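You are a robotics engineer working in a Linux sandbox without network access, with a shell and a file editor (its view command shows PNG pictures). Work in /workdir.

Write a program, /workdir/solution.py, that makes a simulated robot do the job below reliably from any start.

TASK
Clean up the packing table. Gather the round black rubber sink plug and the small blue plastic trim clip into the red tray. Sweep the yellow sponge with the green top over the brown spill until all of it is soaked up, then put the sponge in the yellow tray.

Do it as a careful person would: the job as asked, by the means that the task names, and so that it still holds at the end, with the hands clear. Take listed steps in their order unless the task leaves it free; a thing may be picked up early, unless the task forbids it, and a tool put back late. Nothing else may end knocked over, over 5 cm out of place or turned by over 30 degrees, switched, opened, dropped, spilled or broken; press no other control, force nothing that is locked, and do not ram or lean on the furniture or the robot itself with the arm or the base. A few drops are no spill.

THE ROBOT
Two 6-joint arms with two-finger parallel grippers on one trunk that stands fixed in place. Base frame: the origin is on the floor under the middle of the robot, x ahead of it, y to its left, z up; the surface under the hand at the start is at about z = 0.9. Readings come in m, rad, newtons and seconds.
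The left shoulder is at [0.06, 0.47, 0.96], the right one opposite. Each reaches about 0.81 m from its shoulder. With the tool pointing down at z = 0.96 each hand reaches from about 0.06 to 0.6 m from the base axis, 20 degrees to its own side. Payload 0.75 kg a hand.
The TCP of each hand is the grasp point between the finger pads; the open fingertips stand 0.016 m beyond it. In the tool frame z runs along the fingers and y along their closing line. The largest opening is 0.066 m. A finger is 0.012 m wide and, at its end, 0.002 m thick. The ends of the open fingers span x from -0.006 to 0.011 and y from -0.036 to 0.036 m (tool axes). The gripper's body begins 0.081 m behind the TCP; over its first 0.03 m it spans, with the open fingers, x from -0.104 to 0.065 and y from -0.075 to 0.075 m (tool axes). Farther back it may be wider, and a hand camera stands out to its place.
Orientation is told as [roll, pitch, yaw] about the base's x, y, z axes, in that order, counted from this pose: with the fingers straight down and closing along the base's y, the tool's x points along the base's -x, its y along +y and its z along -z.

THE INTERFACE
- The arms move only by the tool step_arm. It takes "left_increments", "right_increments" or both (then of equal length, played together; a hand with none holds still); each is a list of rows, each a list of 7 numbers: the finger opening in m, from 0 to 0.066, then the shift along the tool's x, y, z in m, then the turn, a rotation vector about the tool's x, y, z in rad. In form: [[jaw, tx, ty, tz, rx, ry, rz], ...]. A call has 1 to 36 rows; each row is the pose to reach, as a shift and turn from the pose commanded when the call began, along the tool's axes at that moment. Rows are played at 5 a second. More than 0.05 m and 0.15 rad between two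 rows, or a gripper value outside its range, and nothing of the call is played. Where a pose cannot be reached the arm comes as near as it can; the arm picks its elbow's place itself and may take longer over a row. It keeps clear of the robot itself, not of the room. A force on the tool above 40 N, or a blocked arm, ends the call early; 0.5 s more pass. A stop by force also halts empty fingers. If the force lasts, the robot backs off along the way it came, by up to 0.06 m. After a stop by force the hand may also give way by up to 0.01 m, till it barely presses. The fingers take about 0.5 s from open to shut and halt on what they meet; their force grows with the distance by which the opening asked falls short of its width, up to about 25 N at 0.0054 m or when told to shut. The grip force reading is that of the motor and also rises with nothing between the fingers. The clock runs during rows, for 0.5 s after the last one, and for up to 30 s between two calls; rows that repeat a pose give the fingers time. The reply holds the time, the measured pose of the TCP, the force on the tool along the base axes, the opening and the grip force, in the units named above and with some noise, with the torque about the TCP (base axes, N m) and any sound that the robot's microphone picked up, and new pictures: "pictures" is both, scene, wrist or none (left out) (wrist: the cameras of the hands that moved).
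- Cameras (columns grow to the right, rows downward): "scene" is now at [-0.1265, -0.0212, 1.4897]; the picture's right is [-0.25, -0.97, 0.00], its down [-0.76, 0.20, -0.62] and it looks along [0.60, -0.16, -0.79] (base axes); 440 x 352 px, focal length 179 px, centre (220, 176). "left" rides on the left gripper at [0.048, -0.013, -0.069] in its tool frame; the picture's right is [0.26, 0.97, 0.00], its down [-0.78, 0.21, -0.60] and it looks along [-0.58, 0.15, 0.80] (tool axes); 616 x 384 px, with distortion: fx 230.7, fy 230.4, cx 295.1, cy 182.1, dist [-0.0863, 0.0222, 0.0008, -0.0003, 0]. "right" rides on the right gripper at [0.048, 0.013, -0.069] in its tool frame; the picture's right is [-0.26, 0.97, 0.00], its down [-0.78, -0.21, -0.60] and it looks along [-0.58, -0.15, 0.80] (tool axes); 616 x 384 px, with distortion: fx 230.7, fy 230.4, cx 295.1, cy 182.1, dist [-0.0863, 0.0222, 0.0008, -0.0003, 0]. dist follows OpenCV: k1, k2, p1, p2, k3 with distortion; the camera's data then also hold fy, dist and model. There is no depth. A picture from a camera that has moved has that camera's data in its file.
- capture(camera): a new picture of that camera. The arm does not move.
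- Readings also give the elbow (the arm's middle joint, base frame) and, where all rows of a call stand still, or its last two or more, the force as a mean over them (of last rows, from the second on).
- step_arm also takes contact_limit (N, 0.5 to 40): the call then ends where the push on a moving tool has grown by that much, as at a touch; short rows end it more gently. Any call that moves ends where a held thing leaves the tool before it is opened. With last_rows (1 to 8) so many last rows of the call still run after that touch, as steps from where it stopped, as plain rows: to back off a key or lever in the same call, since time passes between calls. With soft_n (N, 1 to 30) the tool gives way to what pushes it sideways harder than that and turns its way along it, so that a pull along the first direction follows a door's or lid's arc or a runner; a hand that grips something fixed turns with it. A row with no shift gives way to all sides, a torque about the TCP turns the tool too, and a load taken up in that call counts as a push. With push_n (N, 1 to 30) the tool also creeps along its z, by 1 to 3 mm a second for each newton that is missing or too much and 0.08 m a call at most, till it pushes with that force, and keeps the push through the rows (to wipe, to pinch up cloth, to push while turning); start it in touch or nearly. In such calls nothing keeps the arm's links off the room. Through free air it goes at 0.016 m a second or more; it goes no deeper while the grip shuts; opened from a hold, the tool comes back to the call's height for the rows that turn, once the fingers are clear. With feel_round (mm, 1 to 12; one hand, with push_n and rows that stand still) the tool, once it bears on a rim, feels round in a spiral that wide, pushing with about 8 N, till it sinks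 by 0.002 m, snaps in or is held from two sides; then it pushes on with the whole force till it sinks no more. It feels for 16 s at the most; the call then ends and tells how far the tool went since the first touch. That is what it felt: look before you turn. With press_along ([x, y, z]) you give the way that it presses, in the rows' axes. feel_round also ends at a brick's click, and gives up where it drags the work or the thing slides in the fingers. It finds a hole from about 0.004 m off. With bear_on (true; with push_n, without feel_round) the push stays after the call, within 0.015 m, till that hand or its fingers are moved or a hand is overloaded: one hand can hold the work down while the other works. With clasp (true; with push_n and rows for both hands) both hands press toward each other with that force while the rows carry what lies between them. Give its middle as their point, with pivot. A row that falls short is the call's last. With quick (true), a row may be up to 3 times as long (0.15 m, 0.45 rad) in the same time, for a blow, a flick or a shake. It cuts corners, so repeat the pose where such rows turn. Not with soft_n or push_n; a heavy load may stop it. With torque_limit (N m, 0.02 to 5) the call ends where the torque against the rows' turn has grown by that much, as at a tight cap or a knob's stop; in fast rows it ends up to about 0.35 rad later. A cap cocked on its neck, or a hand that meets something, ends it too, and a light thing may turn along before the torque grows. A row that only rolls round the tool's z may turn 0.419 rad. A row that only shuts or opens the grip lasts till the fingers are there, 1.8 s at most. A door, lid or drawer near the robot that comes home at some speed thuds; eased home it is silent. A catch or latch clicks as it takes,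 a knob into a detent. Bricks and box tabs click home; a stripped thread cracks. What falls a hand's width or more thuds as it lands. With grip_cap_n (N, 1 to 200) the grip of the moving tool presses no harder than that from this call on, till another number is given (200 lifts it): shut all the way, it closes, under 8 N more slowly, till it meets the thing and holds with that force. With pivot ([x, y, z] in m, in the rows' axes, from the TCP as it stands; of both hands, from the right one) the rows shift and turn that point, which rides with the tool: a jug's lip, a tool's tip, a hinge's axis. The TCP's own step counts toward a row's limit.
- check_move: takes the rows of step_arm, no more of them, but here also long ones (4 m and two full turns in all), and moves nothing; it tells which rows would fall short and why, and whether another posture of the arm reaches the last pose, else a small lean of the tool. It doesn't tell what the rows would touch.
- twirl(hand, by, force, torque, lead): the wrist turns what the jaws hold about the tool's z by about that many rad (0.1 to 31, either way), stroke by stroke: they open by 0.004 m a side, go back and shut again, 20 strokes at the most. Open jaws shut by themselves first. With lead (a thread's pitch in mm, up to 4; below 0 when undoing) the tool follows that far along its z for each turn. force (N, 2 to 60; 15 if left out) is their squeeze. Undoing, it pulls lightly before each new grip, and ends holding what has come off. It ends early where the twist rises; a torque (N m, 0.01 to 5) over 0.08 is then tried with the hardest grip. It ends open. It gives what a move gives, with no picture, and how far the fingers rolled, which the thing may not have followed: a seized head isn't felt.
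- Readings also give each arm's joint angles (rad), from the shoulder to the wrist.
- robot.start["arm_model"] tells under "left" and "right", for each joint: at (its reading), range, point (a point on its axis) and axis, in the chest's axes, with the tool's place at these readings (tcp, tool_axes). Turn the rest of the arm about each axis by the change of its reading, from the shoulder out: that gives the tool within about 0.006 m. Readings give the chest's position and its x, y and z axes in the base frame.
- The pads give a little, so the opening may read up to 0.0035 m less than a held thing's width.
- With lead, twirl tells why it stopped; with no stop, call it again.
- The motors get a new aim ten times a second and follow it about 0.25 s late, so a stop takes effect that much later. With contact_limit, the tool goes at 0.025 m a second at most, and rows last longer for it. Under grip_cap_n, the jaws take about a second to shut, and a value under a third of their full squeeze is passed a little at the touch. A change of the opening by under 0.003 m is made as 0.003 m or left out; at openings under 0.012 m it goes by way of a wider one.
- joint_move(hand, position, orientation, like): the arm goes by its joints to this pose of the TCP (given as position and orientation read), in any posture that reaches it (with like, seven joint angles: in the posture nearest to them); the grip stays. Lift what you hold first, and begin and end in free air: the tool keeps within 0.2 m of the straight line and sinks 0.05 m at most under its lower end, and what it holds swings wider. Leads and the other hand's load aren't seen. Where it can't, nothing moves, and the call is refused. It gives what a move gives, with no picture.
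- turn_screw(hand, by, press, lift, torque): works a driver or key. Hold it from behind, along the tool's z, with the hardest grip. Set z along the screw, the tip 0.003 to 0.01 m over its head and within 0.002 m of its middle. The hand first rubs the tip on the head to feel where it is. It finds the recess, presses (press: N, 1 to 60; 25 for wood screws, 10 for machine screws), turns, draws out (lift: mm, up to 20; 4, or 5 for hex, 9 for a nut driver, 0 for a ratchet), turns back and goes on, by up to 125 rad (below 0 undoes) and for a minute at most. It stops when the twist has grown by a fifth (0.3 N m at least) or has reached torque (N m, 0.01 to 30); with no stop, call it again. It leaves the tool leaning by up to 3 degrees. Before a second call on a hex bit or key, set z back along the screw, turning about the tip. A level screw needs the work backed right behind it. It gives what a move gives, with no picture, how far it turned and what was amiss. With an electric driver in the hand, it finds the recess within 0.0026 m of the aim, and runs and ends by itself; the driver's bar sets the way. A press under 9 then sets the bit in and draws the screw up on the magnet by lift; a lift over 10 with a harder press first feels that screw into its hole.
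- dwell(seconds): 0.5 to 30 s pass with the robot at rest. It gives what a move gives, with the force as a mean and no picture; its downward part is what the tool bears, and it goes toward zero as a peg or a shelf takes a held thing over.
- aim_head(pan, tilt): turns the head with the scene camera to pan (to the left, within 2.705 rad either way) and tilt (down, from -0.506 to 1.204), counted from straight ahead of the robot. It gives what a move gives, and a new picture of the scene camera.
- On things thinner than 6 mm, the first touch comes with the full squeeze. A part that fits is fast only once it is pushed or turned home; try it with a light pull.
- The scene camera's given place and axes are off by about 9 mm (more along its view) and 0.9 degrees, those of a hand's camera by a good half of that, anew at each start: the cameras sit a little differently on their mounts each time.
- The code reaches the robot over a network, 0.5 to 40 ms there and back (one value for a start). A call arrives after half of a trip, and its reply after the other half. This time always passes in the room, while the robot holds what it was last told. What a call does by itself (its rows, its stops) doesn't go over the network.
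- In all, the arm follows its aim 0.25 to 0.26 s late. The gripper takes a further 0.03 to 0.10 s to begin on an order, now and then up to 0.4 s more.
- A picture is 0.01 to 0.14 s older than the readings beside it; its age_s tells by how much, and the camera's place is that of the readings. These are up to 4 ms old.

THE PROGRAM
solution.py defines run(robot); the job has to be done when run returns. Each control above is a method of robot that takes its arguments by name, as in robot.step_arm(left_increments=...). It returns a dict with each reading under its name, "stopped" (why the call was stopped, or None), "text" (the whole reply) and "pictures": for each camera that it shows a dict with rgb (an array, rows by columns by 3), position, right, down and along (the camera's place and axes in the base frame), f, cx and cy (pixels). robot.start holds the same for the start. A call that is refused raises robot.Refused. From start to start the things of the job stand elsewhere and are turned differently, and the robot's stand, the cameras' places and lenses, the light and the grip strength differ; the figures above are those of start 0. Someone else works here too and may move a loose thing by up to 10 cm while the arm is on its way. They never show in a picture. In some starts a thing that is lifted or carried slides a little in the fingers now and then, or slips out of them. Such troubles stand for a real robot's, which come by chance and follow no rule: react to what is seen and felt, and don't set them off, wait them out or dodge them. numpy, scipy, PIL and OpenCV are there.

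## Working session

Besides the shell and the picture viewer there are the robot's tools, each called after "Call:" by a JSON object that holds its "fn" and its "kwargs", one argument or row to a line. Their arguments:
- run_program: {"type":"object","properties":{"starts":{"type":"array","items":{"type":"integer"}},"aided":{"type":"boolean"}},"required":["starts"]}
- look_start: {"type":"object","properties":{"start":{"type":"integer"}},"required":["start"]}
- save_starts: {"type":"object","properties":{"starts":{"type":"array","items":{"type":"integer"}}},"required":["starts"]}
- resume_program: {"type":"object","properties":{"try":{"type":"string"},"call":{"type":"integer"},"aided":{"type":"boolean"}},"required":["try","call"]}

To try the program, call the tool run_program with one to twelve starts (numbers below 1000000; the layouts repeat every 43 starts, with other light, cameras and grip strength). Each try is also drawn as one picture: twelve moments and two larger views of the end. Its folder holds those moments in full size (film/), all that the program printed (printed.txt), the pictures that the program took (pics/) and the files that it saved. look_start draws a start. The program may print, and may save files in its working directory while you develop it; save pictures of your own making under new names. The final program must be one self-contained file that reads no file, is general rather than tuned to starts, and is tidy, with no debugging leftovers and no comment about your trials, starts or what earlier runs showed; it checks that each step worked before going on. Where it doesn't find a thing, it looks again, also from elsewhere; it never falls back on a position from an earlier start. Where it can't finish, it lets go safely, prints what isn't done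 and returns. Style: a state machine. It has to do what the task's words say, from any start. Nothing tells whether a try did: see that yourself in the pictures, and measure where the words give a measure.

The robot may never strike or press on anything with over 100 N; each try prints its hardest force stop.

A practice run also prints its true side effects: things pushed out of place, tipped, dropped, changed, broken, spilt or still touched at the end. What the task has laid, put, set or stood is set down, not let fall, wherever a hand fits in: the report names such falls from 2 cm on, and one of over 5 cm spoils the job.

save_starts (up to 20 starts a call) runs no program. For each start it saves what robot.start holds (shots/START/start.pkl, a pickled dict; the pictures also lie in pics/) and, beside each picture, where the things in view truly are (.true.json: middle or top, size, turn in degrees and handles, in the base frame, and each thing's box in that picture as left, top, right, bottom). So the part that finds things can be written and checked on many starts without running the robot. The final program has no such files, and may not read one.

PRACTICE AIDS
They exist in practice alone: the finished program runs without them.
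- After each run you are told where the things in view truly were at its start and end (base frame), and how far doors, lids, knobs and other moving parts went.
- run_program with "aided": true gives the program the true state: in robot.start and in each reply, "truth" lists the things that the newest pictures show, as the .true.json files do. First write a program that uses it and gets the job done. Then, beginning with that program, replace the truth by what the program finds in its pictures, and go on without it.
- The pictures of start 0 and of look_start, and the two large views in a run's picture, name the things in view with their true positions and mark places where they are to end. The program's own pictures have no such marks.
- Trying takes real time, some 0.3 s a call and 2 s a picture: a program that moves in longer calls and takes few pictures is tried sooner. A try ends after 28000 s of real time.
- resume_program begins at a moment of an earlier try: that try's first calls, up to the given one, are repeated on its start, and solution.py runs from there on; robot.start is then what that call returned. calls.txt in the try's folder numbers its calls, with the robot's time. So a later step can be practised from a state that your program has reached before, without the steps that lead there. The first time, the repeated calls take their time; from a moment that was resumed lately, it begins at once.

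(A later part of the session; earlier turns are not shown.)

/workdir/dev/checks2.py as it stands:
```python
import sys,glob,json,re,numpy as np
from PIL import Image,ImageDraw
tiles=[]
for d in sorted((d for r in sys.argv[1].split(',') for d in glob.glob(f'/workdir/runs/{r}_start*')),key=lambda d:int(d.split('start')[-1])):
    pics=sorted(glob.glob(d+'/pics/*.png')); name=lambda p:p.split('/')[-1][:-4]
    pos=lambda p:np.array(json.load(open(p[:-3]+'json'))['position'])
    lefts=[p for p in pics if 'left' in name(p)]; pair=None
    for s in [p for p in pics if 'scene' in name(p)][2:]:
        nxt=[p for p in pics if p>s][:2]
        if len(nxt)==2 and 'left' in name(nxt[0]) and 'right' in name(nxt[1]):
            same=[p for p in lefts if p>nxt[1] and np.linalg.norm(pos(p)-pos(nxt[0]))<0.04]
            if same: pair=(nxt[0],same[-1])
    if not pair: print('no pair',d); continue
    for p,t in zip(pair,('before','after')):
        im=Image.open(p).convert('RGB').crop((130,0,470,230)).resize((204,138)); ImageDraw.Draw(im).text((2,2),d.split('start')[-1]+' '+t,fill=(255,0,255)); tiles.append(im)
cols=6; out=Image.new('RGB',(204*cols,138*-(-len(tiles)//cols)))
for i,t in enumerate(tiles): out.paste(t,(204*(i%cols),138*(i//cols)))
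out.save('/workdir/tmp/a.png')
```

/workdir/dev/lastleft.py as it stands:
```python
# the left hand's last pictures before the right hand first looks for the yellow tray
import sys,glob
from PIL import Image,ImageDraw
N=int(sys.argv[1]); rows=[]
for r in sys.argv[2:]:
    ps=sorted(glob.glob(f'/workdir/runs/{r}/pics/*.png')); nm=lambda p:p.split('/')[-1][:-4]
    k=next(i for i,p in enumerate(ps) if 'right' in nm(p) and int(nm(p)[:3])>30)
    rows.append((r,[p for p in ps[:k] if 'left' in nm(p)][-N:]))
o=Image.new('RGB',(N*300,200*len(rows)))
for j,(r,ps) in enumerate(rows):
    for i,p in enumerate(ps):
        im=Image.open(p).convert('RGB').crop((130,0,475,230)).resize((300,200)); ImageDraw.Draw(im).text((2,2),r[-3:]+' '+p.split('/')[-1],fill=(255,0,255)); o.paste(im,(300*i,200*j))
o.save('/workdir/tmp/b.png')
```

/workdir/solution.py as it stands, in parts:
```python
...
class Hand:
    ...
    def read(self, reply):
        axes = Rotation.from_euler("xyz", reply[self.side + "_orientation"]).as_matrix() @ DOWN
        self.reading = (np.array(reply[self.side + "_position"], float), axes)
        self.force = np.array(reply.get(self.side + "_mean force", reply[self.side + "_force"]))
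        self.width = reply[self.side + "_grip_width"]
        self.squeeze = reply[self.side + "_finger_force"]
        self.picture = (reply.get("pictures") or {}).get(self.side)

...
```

View /workdir/tmp/c.png

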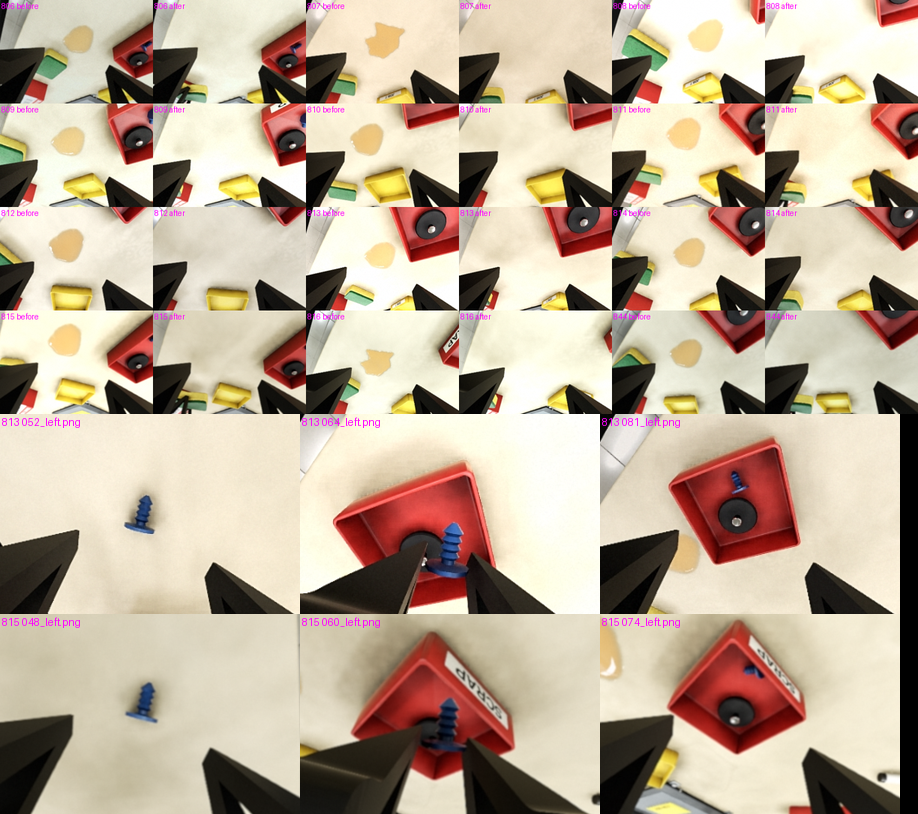

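Call:
{"fn": "run_program", "kwargs": {
  "starts": [817,818,819,820,821,822,823,824,825,826,827,845]
}}

```text
start 817: the program ran to its end; ended at 316 s after 180 calls; force stops 0; side effects: none; picture: runs/117_start817/film.png
truly, at the start (base frame, m): trim clip middle [0.487, 0.243, 0.909], turned -3.0 degrees; parts tray middle [0.317, 0.02, 0.92], turned 177.0 degrees; sink plug middle [0.507, 0.098, 0.91], turned 132.0 degrees; sponge middle [0.404, -0.312, 0.916]; parts tray middle [0.637, -0.13, 0.915], turned -99.0 degrees; brake pad box middle [0.38, -0.45, 0.937], turned -86.0 degrees
truly, at the end (base frame, m): parts tray middle [0.313, 0.017, 0.92], turned 177.0 degrees; sink plug middle [0.332, -0.003, 0.914], turned 120.0 degrees; sponge middle [0.638, -0.131, 0.92]; parts tray middle [0.637, -0.13, 0.915], turned -99.0 degrees; brake pad box middle [0.38, -0.45, 0.937], turned -86.0 degrees; fuel filter box middle [0.38, -0.63, 0.97], turned -98.0 degrees
truly, parts that move: top packing table drawer slides from 0 (shut) to 336 (open) mm: 0 at the start, 0 to 0 on the way, 0 at the end; scanner clear key slides from 0 (shut) to 4 (open) mm: -0 at the start, -0 to -0 on the way, -0 at the end; second packing table drawer slides from 0 (shut) to 336 (open) mm: 0 at the start, 0 to 0 on the way, 0 at the end
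PICK_PART: the fingers missed the trim clip
The job is done.

start 818: the program ran to its end; ended at 301 s after 171 calls; force stops 0; side effects: none; picture: runs/117_start818/film.png
truly, at the start (base frame, m): trim clip middle [0.465, 0.32, 0.909], turned -179.0 degrees; parts tray middle [0.539, 0.078, 0.92], turned 39.0 degrees; sink plug middle [0.496, 0.253, 0.91], turned -90.0 degrees; sponge middle [0.421, -0.244, 0.916]; parts tray middle [0.622, -0.154, 0.915], turned -99.0 degrees; brake pad box middle [0.43, -0.4, 0.937], turned -86.0 degrees
truly, at the end (base frame, m): trim clip middle [0.518, 0.092, 0.913], turned 131.0 degrees; parts tray middle [0.535, 0.081, 0.92], turned 40.0 degrees; sink plug middle [0.564, 0.076, 0.914], turned -70.0 degrees; sponge middle [0.622, -0.149, 0.92]; parts tray middle [0.622, -0.154, 0.915], turned -99.0 degrees; fuel filter box middle [0.43, -0.58, 0.97], turned -98.0 degrees; brake pad box middle [0.43, -0.4, 0.937], turned -86.0 degrees; parts tray middle [0.42, -0.8, 0.93], turned -90.0 degrees
truly, parts that move: top packing table drawer slides from 0 (shut) to 336 (open) mm: 0 at the start, 0 to 0 on the way, 0 at the end; second packing table drawer slides from 0 (shut) to 336 (open) mm: 0 at the start, 0 to 0 on the way, 0 at the end
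The job is done.

start 819: the program ran to its end; ended at 287 s after 152 calls; force stops 0; side effects: none; picture: runs/117_start819/film.png
truly, at the start (base frame, m): trim clip middle [0.452, 0.233, 0.909], turned -128.0 degrees; parts tray middle [0.437, 0.016, 0.92], turned 168.0 degrees; sink plug middle [0.47, 0.154, 0.91], turned 16.0 degrees; sponge middle [0.356, -0.293, 0.916]; parts tray middle [0.604, -0.159, 0.915], turned -42.0 degrees; brake pad box middle [0.38, -0.45, 0.937], turned -86.0 degrees
truly, at the end (base frame, m): trim clip middle [0.417, 0.026, 0.913], turned 167.0 degrees; parts tray middle [0.441, 0.013, 0.92], turned 166.0 degrees; sink plug middle [0.457, -0.005, 0.914], turned 26.0 degrees; sponge middle [0.607, -0.161, 0.92]; parts tray middle [0.604, -0.159, 0.915], turned -42.0 degrees; brake pad box middle [0.38, -0.45, 0.937], turned -86.0 degrees; fuel filter box middle [0.38, -0.63, 0.97], turned -98.0 degrees
truly, parts that move: top packing table drawer slides from 0 (shut) to 336 (open) mm: 0 at the start, 0 to 0 on the way, 0 at the end; second packing table drawer slides from 0 (shut) to 336 (open) mm: 0 at the start, 0 to 0 on the way, 0 at the end
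PICK_PART: the sink plug is not where it was
The job is done.

start 820: the program ran to its end; ended at 267 s after 147 calls; force stops 0; side effects: none; picture: runs/117_start820/film.png
truly, at the start (base frame, m): trim clip middle [0.402, 0.346, 0.909], turned 179.0 degrees; parts tray middle [0.426, 0.131, 0.92], turned -27.0 degrees; sink plug middle [0.665, 0.199, 0.91], turned -20.0 degrees; sponge middle [0.319, -0.189, 0.916]; parts tray middle [0.617, -0.133, 0.915], turned -152.0 degrees; brake pad box middle [0.38, -0.4, 0.937], turned -86.0 degrees
truly, at the end (base frame, m): trim clip middle [0.403, 0.154, 0.913], turned 158.0 degrees; parts tray middle [0.424, 0.134, 0.92], turned -27.0 degrees; sink plug middle [0.43, 0.118, 0.914], turned -67.0 degrees; sponge middle [0.617, -0.133, 0.92]; parts tray middle [0.617, -0.133, 0.915], turned -152.0 degrees; fuel filter box middle [0.38, -0.58, 0.97], turned -98.0 degrees; brake pad box middle [0.38, -0.4, 0.937], turned -86.0 degrees; parts tray middle [0.37, -0.8, 0.93], turned -90.0 degrees
truly, parts that move: top packing table drawer slides from 0 (shut) to 336 (open) mm: 0 at the start, 0 to 0 on the way, 0 at the end; scanner clear key slides from 0 (shut) to 4 (open) mm: -0 at the start, -0 to -0 on the way, -0 at the end; second packing table drawer slides from 0 (shut) to 336 (open) mm: 0 at the start, 0 to 0 on the way, 0 at the end
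The job is done.

start 821: the program ran to its end; ended at 274 s after 152 calls; force stops 0; side effects: none; picture: runs/117_start821/film.png
truly, at the start (base frame, m): trim clip middle [0.366, 0.077, 0.909], turned -149.0 degrees; parts tray middle [0.538, -0.014, 0.92], turned 8.0 degrees; sink plug middle [0.579, 0.187, 0.91], turned 46.0 degrees; sponge middle [0.353, -0.273, 0.916]; parts tray middle [0.619, -0.206, 0.915], turned -33.0 degrees; brake pad box middle [0.43, -0.45, 0.937], turned -86.0 degrees
truly, at the end (base frame, m): trim clip middle [0.521, 0.0, 0.913], turned 120.0 degrees; parts tray middle [0.531, -0.012, 0.92], turned 10.0 degrees; sink plug middle [0.548, -0.037, 0.914], turned 39.0 degrees; sponge middle [0.619, -0.206, 0.92]; parts tray middle [0.619, -0.206, 0.915], turned -33.0 degrees; brake pad box middle [0.43, -0.45, 0.937], turned -86.0 degrees; fuel filter box middle [0.43, -0.63, 0.97], turned -98.0 degrees
truly, parts that move: top packing table drawer slides from 0 (shut) to 336 (open) mm: 0 at the start, 0 to 0 on the way, 0 at the end; second packing table drawer slides from 0 (shut) to 336 (open) mm: 0 at the start, 0 to 0 on the way, 0 at the end
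The job is done.

start 822: the program ran to its end; ended at 277 s after 151 calls; force stops 0; side effects: none; picture: runs/117_start822/film.png
truly, at the start (base frame, m): trim clip middle [0.381, 0.169, 0.909], turned -91.0 degrees; parts tray middle [0.427, 0.074, 0.92], turned -103.0 degrees; sink plug middle [0.463, 0.301, 0.91], turned -143.0 degrees; sponge middle [0.302, -0.181, 0.916]; parts tray middle [0.505, -0.204, 0.915], turned -43.0 degrees; brake pad box middle [0.38, -0.4, 0.937], turned -86.0 degrees
truly, at the end (base frame, m): trim clip middle [0.406, 0.089, 0.913], turned -18.0 degrees; parts tray middle [0.427, 0.079, 0.92], turned -103.0 degrees; sink plug middle [0.438, 0.058, 0.914], turned -173.0 degrees; sponge middle [0.504, -0.207, 0.92]; parts tray middle [0.505, -0.204, 0.915], turned -43.0 degrees; fuel filter box middle [0.38, -0.58, 0.97], turned -98.0 degrees; brake pad box middle [0.38, -0.4, 0.937], turned -86.0 degrees; parts tray middle [0.37, -0.8, 0.93], turned -90.0 degrees
truly, parts that move: top packing table drawer slides from 0 (shut) to 336 (open) mm: 0 at the start, 0 to 0 on the way, 0 at the end; scanner clear key slides from 0 (shut) to 4 (open) mm: -0 at the start, -0 to -0 on the way, -0 at the end; second packing table drawer slides from 0 (shut) to 336 (open) mm: 0 at the start, 0 to 0 on the way, 0 at the end
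PICK_PART: the sink plug is not where it was
The job is done.

start 823: the program ran to its end; ended at 312 s after 172 calls; force stops 0; side effects: none; picture: runs/117_start823/film.png
truly, at the start (base frame, m): trim clip middle [0.384, 0.262, 0.909], turned 12.0 degrees; parts tray middle [0.349, 0.16, 0.92], turned 175.0 degrees; sink plug middle [0.578, 0.256, 0.91], turned -68.0 degrees; sponge middle [0.388, -0.161, 0.916]; parts tray middle [0.596, -0.08, 0.915], turned -93.0 degrees; brake pad box middle [0.38, -0.35, 0.937], turned -86.0 degrees
truly, at the end (base frame, m): trim clip middle [0.328, 0.162, 0.913], turned -3.0 degrees; parts tray middle [0.35, 0.162, 0.92], turned 175.0 degrees; sink plug middle [0.366, 0.145, 0.914], turned -95.0 degrees; sponge middle [0.598, -0.077, 0.92]; parts tray middle [0.596, -0.08, 0.915], turned -93.0 degrees; fuel filter box middle [0.38, -0.53, 0.97], turned -98.0 degrees; brake pad box middle [0.38, -0.35, 0.937], turned -86.0 degrees; parts tray middle [0.37, -0.75, 0.93], turned -90.0 degrees
truly, parts that move: top packing table drawer slides from 0 (shut) to 336 (open) mm: 0 at the start, 0 to 0 on the way, 0 at the end; scanner clear key slides from 0 (shut) to 4 (open) mm: -0 at the start, -0 to -0 on the way, -0 at the end; second packing table drawer slides from 0 (shut) to 336 (open) mm: 0 at the start, 0 to 0 on the way, 0 at the end
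The job is done.

start 824: the program ran to its end; ended at 273 s after 147 calls; force stops 0; side effects: none; picture: runs/117_start824/film.png
truly, at the start (base frame, m): trim clip middle [0.378, 0.203, 0.909], turned 28.0 degrees; parts tray middle [0.472, 0.055, 0.92], turned 0.0 degrees; sink plug middle [0.526, 0.167, 0.91], turned -20.0 degrees; sponge middle [0.349, -0.264, 0.916]; parts tray middle [0.597, -0.155, 0.915], turned 10.0 degrees; brake pad box middle [0.38, -0.45, 0.937], turned -86.0 degrees
truly, at the end (base frame, m): trim clip middle [0.465, 0.073, 0.913], turned -86.0 degrees; parts tray middle [0.469, 0.057, 0.92], turned -1.0 degrees; sink plug middle [0.491, 0.04, 0.914], turned 1.0 degrees; sponge middle [0.596, -0.157, 0.92]; parts tray middle [0.597, -0.155, 0.915], turned 10.0 degrees; brake pad box middle [0.38, -0.45, 0.937], turned -86.0 degrees; fuel filter box middle [0.38, -0.63, 0.97], turned -98.0 degrees
truly, parts that move: top packing table drawer slides from 0 (shut) to 336 (open) mm: 0 at the start, 0 to 0 on the way, 0 at the end; second packing table drawer slides from 0 (shut) to 336 (open) mm: 0 at the start, 0 to 0 on the way, 0 at the end
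The job is done.

start 825: the program ran to its end; ended at 294 s after 167 calls; force stops 0; side effects: none; picture: runs/117_start825/film.png
truly, at the start (base frame, m): trim clip middle [0.497, 0.209, 0.909], turned 7.0 degrees; parts tray middle [0.476, 0.081, 0.92], turned -38.0 degrees; sink plug middle [0.665, 0.185, 0.91], turned 162.0 degrees; sponge middle [0.413, -0.248, 0.916]; parts tray middle [0.596, -0.099, 0.915], turned -81.0 degrees; brake pad box middle [0.43, -0.4, 0.937], turned -86.0 degrees
truly, at the end (base frame, m): trim clip middle [0.473, 0.095, 0.913], turned -24.0 degrees; parts tray middle [0.48, 0.079, 0.92], turned -37.0 degrees; sink plug middle [0.487, 0.062, 0.914], turned 107.0 degrees; sponge middle [0.595, -0.1, 0.92]; parts tray middle [0.596, -0.099, 0.915], turned -81.0 degrees; fuel filter box middle [0.43, -0.58, 0.97], turned -98.0 degrees; brake pad box middle [0.43, -0.4, 0.937], turned -86.0 degrees; parts tray middle [0.42, -0.8, 0.93], turned -90.0 degrees
truly, parts that move: top packing table drawer slides from 0 (shut) to 336 (open) mm: 0 at the start, 0 to 0 on the way, 0 at the end; second packing table drawer slides from 0 (shut) to 336 (open) mm: 0 at the start, 0 to 0 on the way, 0 at the end; scanner clear key slides from 0 (shut) to 4 (open) mm: -0 at the start, -0 to -0 on the way, -0 at the end
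The job is done.

start 826: the program ran to its end; ended at 281 s after 152 calls; force stops 0; side effects: none; picture: runs/117_start826/film.png
truly, at the start (base frame, m): trim clip middle [0.403, 0.127, 0.909], turned -127.0 degrees; parts tray middle [0.508, 0.049, 0.92], turned -53.0 degrees; sink plug middle [0.615, 0.261, 0.91], turned -48.0 degrees; sponge middle [0.496, -0.244, 0.916]; parts tray middle [0.637, -0.189, 0.915], turned 48.0 degrees; brake pad box middle [0.48, -0.45, 0.937], turned -86.0 degrees
truly, at the end (base frame, m): trim clip middle [0.548, 0.047, 0.913], turned -20.0 degrees; parts tray middle [0.512, 0.058, 0.92], turned -51.0 degrees; sink plug middle [0.506, 0.065, 0.914], turned -78.0 degrees; sponge middle [0.642, -0.186, 0.92]; parts tray middle [0.636, -0.189, 0.915], turned 47.0 degrees; brake pad box middle [0.48, -0.45, 0.937], turned -86.0 degrees; fuel filter box middle [0.48, -0.63, 0.97], turned -98.0 degrees
truly, parts that move: top packing table drawer slides from 0 (shut) to 336 (open) mm: 0 at the start, 0 to 0 on the way, 0 at the end; second packing table drawer slides from 0 (shut) to 336 (open) mm: 0 at the start, 0 to 0 on the way, 0 at the end
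The job is done.

start 827: the program ran to its end; ended at 274 s after 154 calls; force stops 0; side effects: none; picture: runs/117_start827/film.png
truly, at the start (base frame, m): trim clip middle [0.369, 0.324, 0.909], turned -165.0 degrees; parts tray middle [0.449, 0.218, 0.92], turned 36.0 degrees; sink plug middle [0.631, 0.24, 0.91], turned -68.0 degrees; sponge middle [0.409, -0.198, 0.916]; parts tray middle [0.568, -0.135, 0.915], turned -38.0 degrees; brake pad box middle [0.43, -0.35, 0.937], turned -86.0 degrees
truly, at the end (base frame, m): trim clip middle [0.43, 0.24, 0.913], turned 122.0 degrees; parts tray middle [0.451, 0.223, 0.92], turned 36.0 degrees; sink plug middle [0.474, 0.217, 0.914], turned -56.0 degrees; sponge middle [0.567, -0.137, 0.92]; parts tray middle [0.569, -0.135, 0.915], turned -38.0 degrees; fuel filter box middle [0.43, -0.53, 0.97], turned -98.0 degrees; brake pad box middle [0.43, -0.35, 0.937], turned -86.0 degrees; parts tray middle [0.42, -0.75, 0.93], turned -90.0 degrees
truly, parts that move: top packing table drawer slides from 0 (shut) to 336 (open) mm: 0 at the start, 0 to 0 on the way, 0 at the end; second packing table drawer slides from 0 (shut) to 336 (open) mm: 0 at the start, 0 to 0 on the way, 0 at the end; scanner clear key slides from 0 (shut) to 4 (open) mm: -0 at the start, -0 to -0 on the way, -0 at the end
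The job is done.

start 845: the program ran to its end; ended at 352 s after 184 calls; force stops 0; side effects: none; picture: runs/117_start845/film.png
truly, at the start (base frame, m): parts tray middle [0.483, -0.137, 0.92], turned 96.0 degrees; sink plug middle [0.644, -0.133, 0.91], turned 51.0 degrees; sponge middle [0.415, -0.392, 0.916]; parts tray middle [0.676, -0.3, 0.915], turned -136.0 degrees; brake pad box middle [0.43, -0.6, 0.937], turned -86.0 degrees
truly, at the end (base frame, m): trim clip middle [0.458, -0.144, 0.913], turned -153.0 degrees; parts tray middle [0.485, -0.136, 0.92], turned 94.0 degrees; sink plug middle [0.504, -0.119, 0.914], turned 65.0 degrees; sponge middle [0.675, -0.304, 0.92]; parts tray middle [0.676, -0.3, 0.915], turned -136.0 degrees; brake pad box middle [0.43, -0.6, 0.937], turned -86.0 degrees; fuel filter box middle [0.43, -0.78, 0.97], turned -98.0 degrees
truly, parts that move: top packing table drawer slides from 0 (shut) to 336 (open) mm: 0 at the start, 0 to 0 on the way, 0 at the end; second packing table drawer slides from 0 (shut) to 336 (open) mm: 0 at the start, 0 to 0 on the way, 0 at the end
The job is done.
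```

```bash
cd /workdir && python3 dev/lastleft.py 3 117_start817; python3 dev/checks2.py 117; python3 - <<'E'
from PIL import Image
a=Image.open('/workdir/tmp/a.png');a=a.resize((a.width*3//4,a.height*3//4),Image.LANCZOS);b=Image.open('/workdir/tmp/b.png')
o=Image.new('RGB',(max(a.width,b.width),a.height+b.height));o.paste(a,(0,0));o.paste(b,(0,a.height));o.save('/workdir/tmp/c.png')
E
cmp solution.py tmp/final_v10.py && cmp solution.py runs/117_start845/solution.py && echo "final = tested"
```

```text
final = tested
```

View /workdir/tmp/c.png

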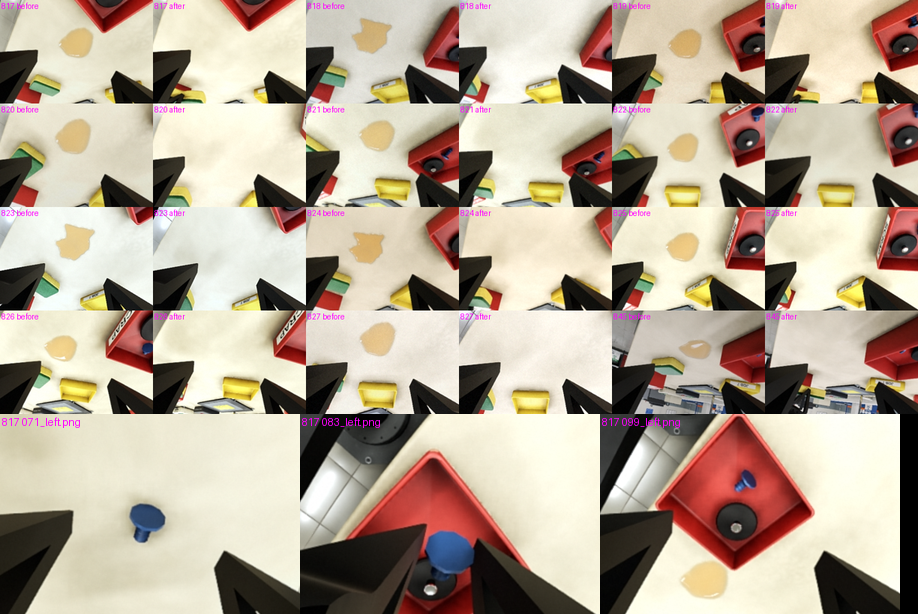

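```bash
cd /workdir && cmp solution.py tmp/final_v10.py && echo identical && python3 -c "import ast;ast.parse(open('solution.py').read());print('parses')" && wc -l solution.py && grep -nE "truth|open\(|pickle|\.json" solution.py | head
```

```text
identical
parses
1601 solution.py
```

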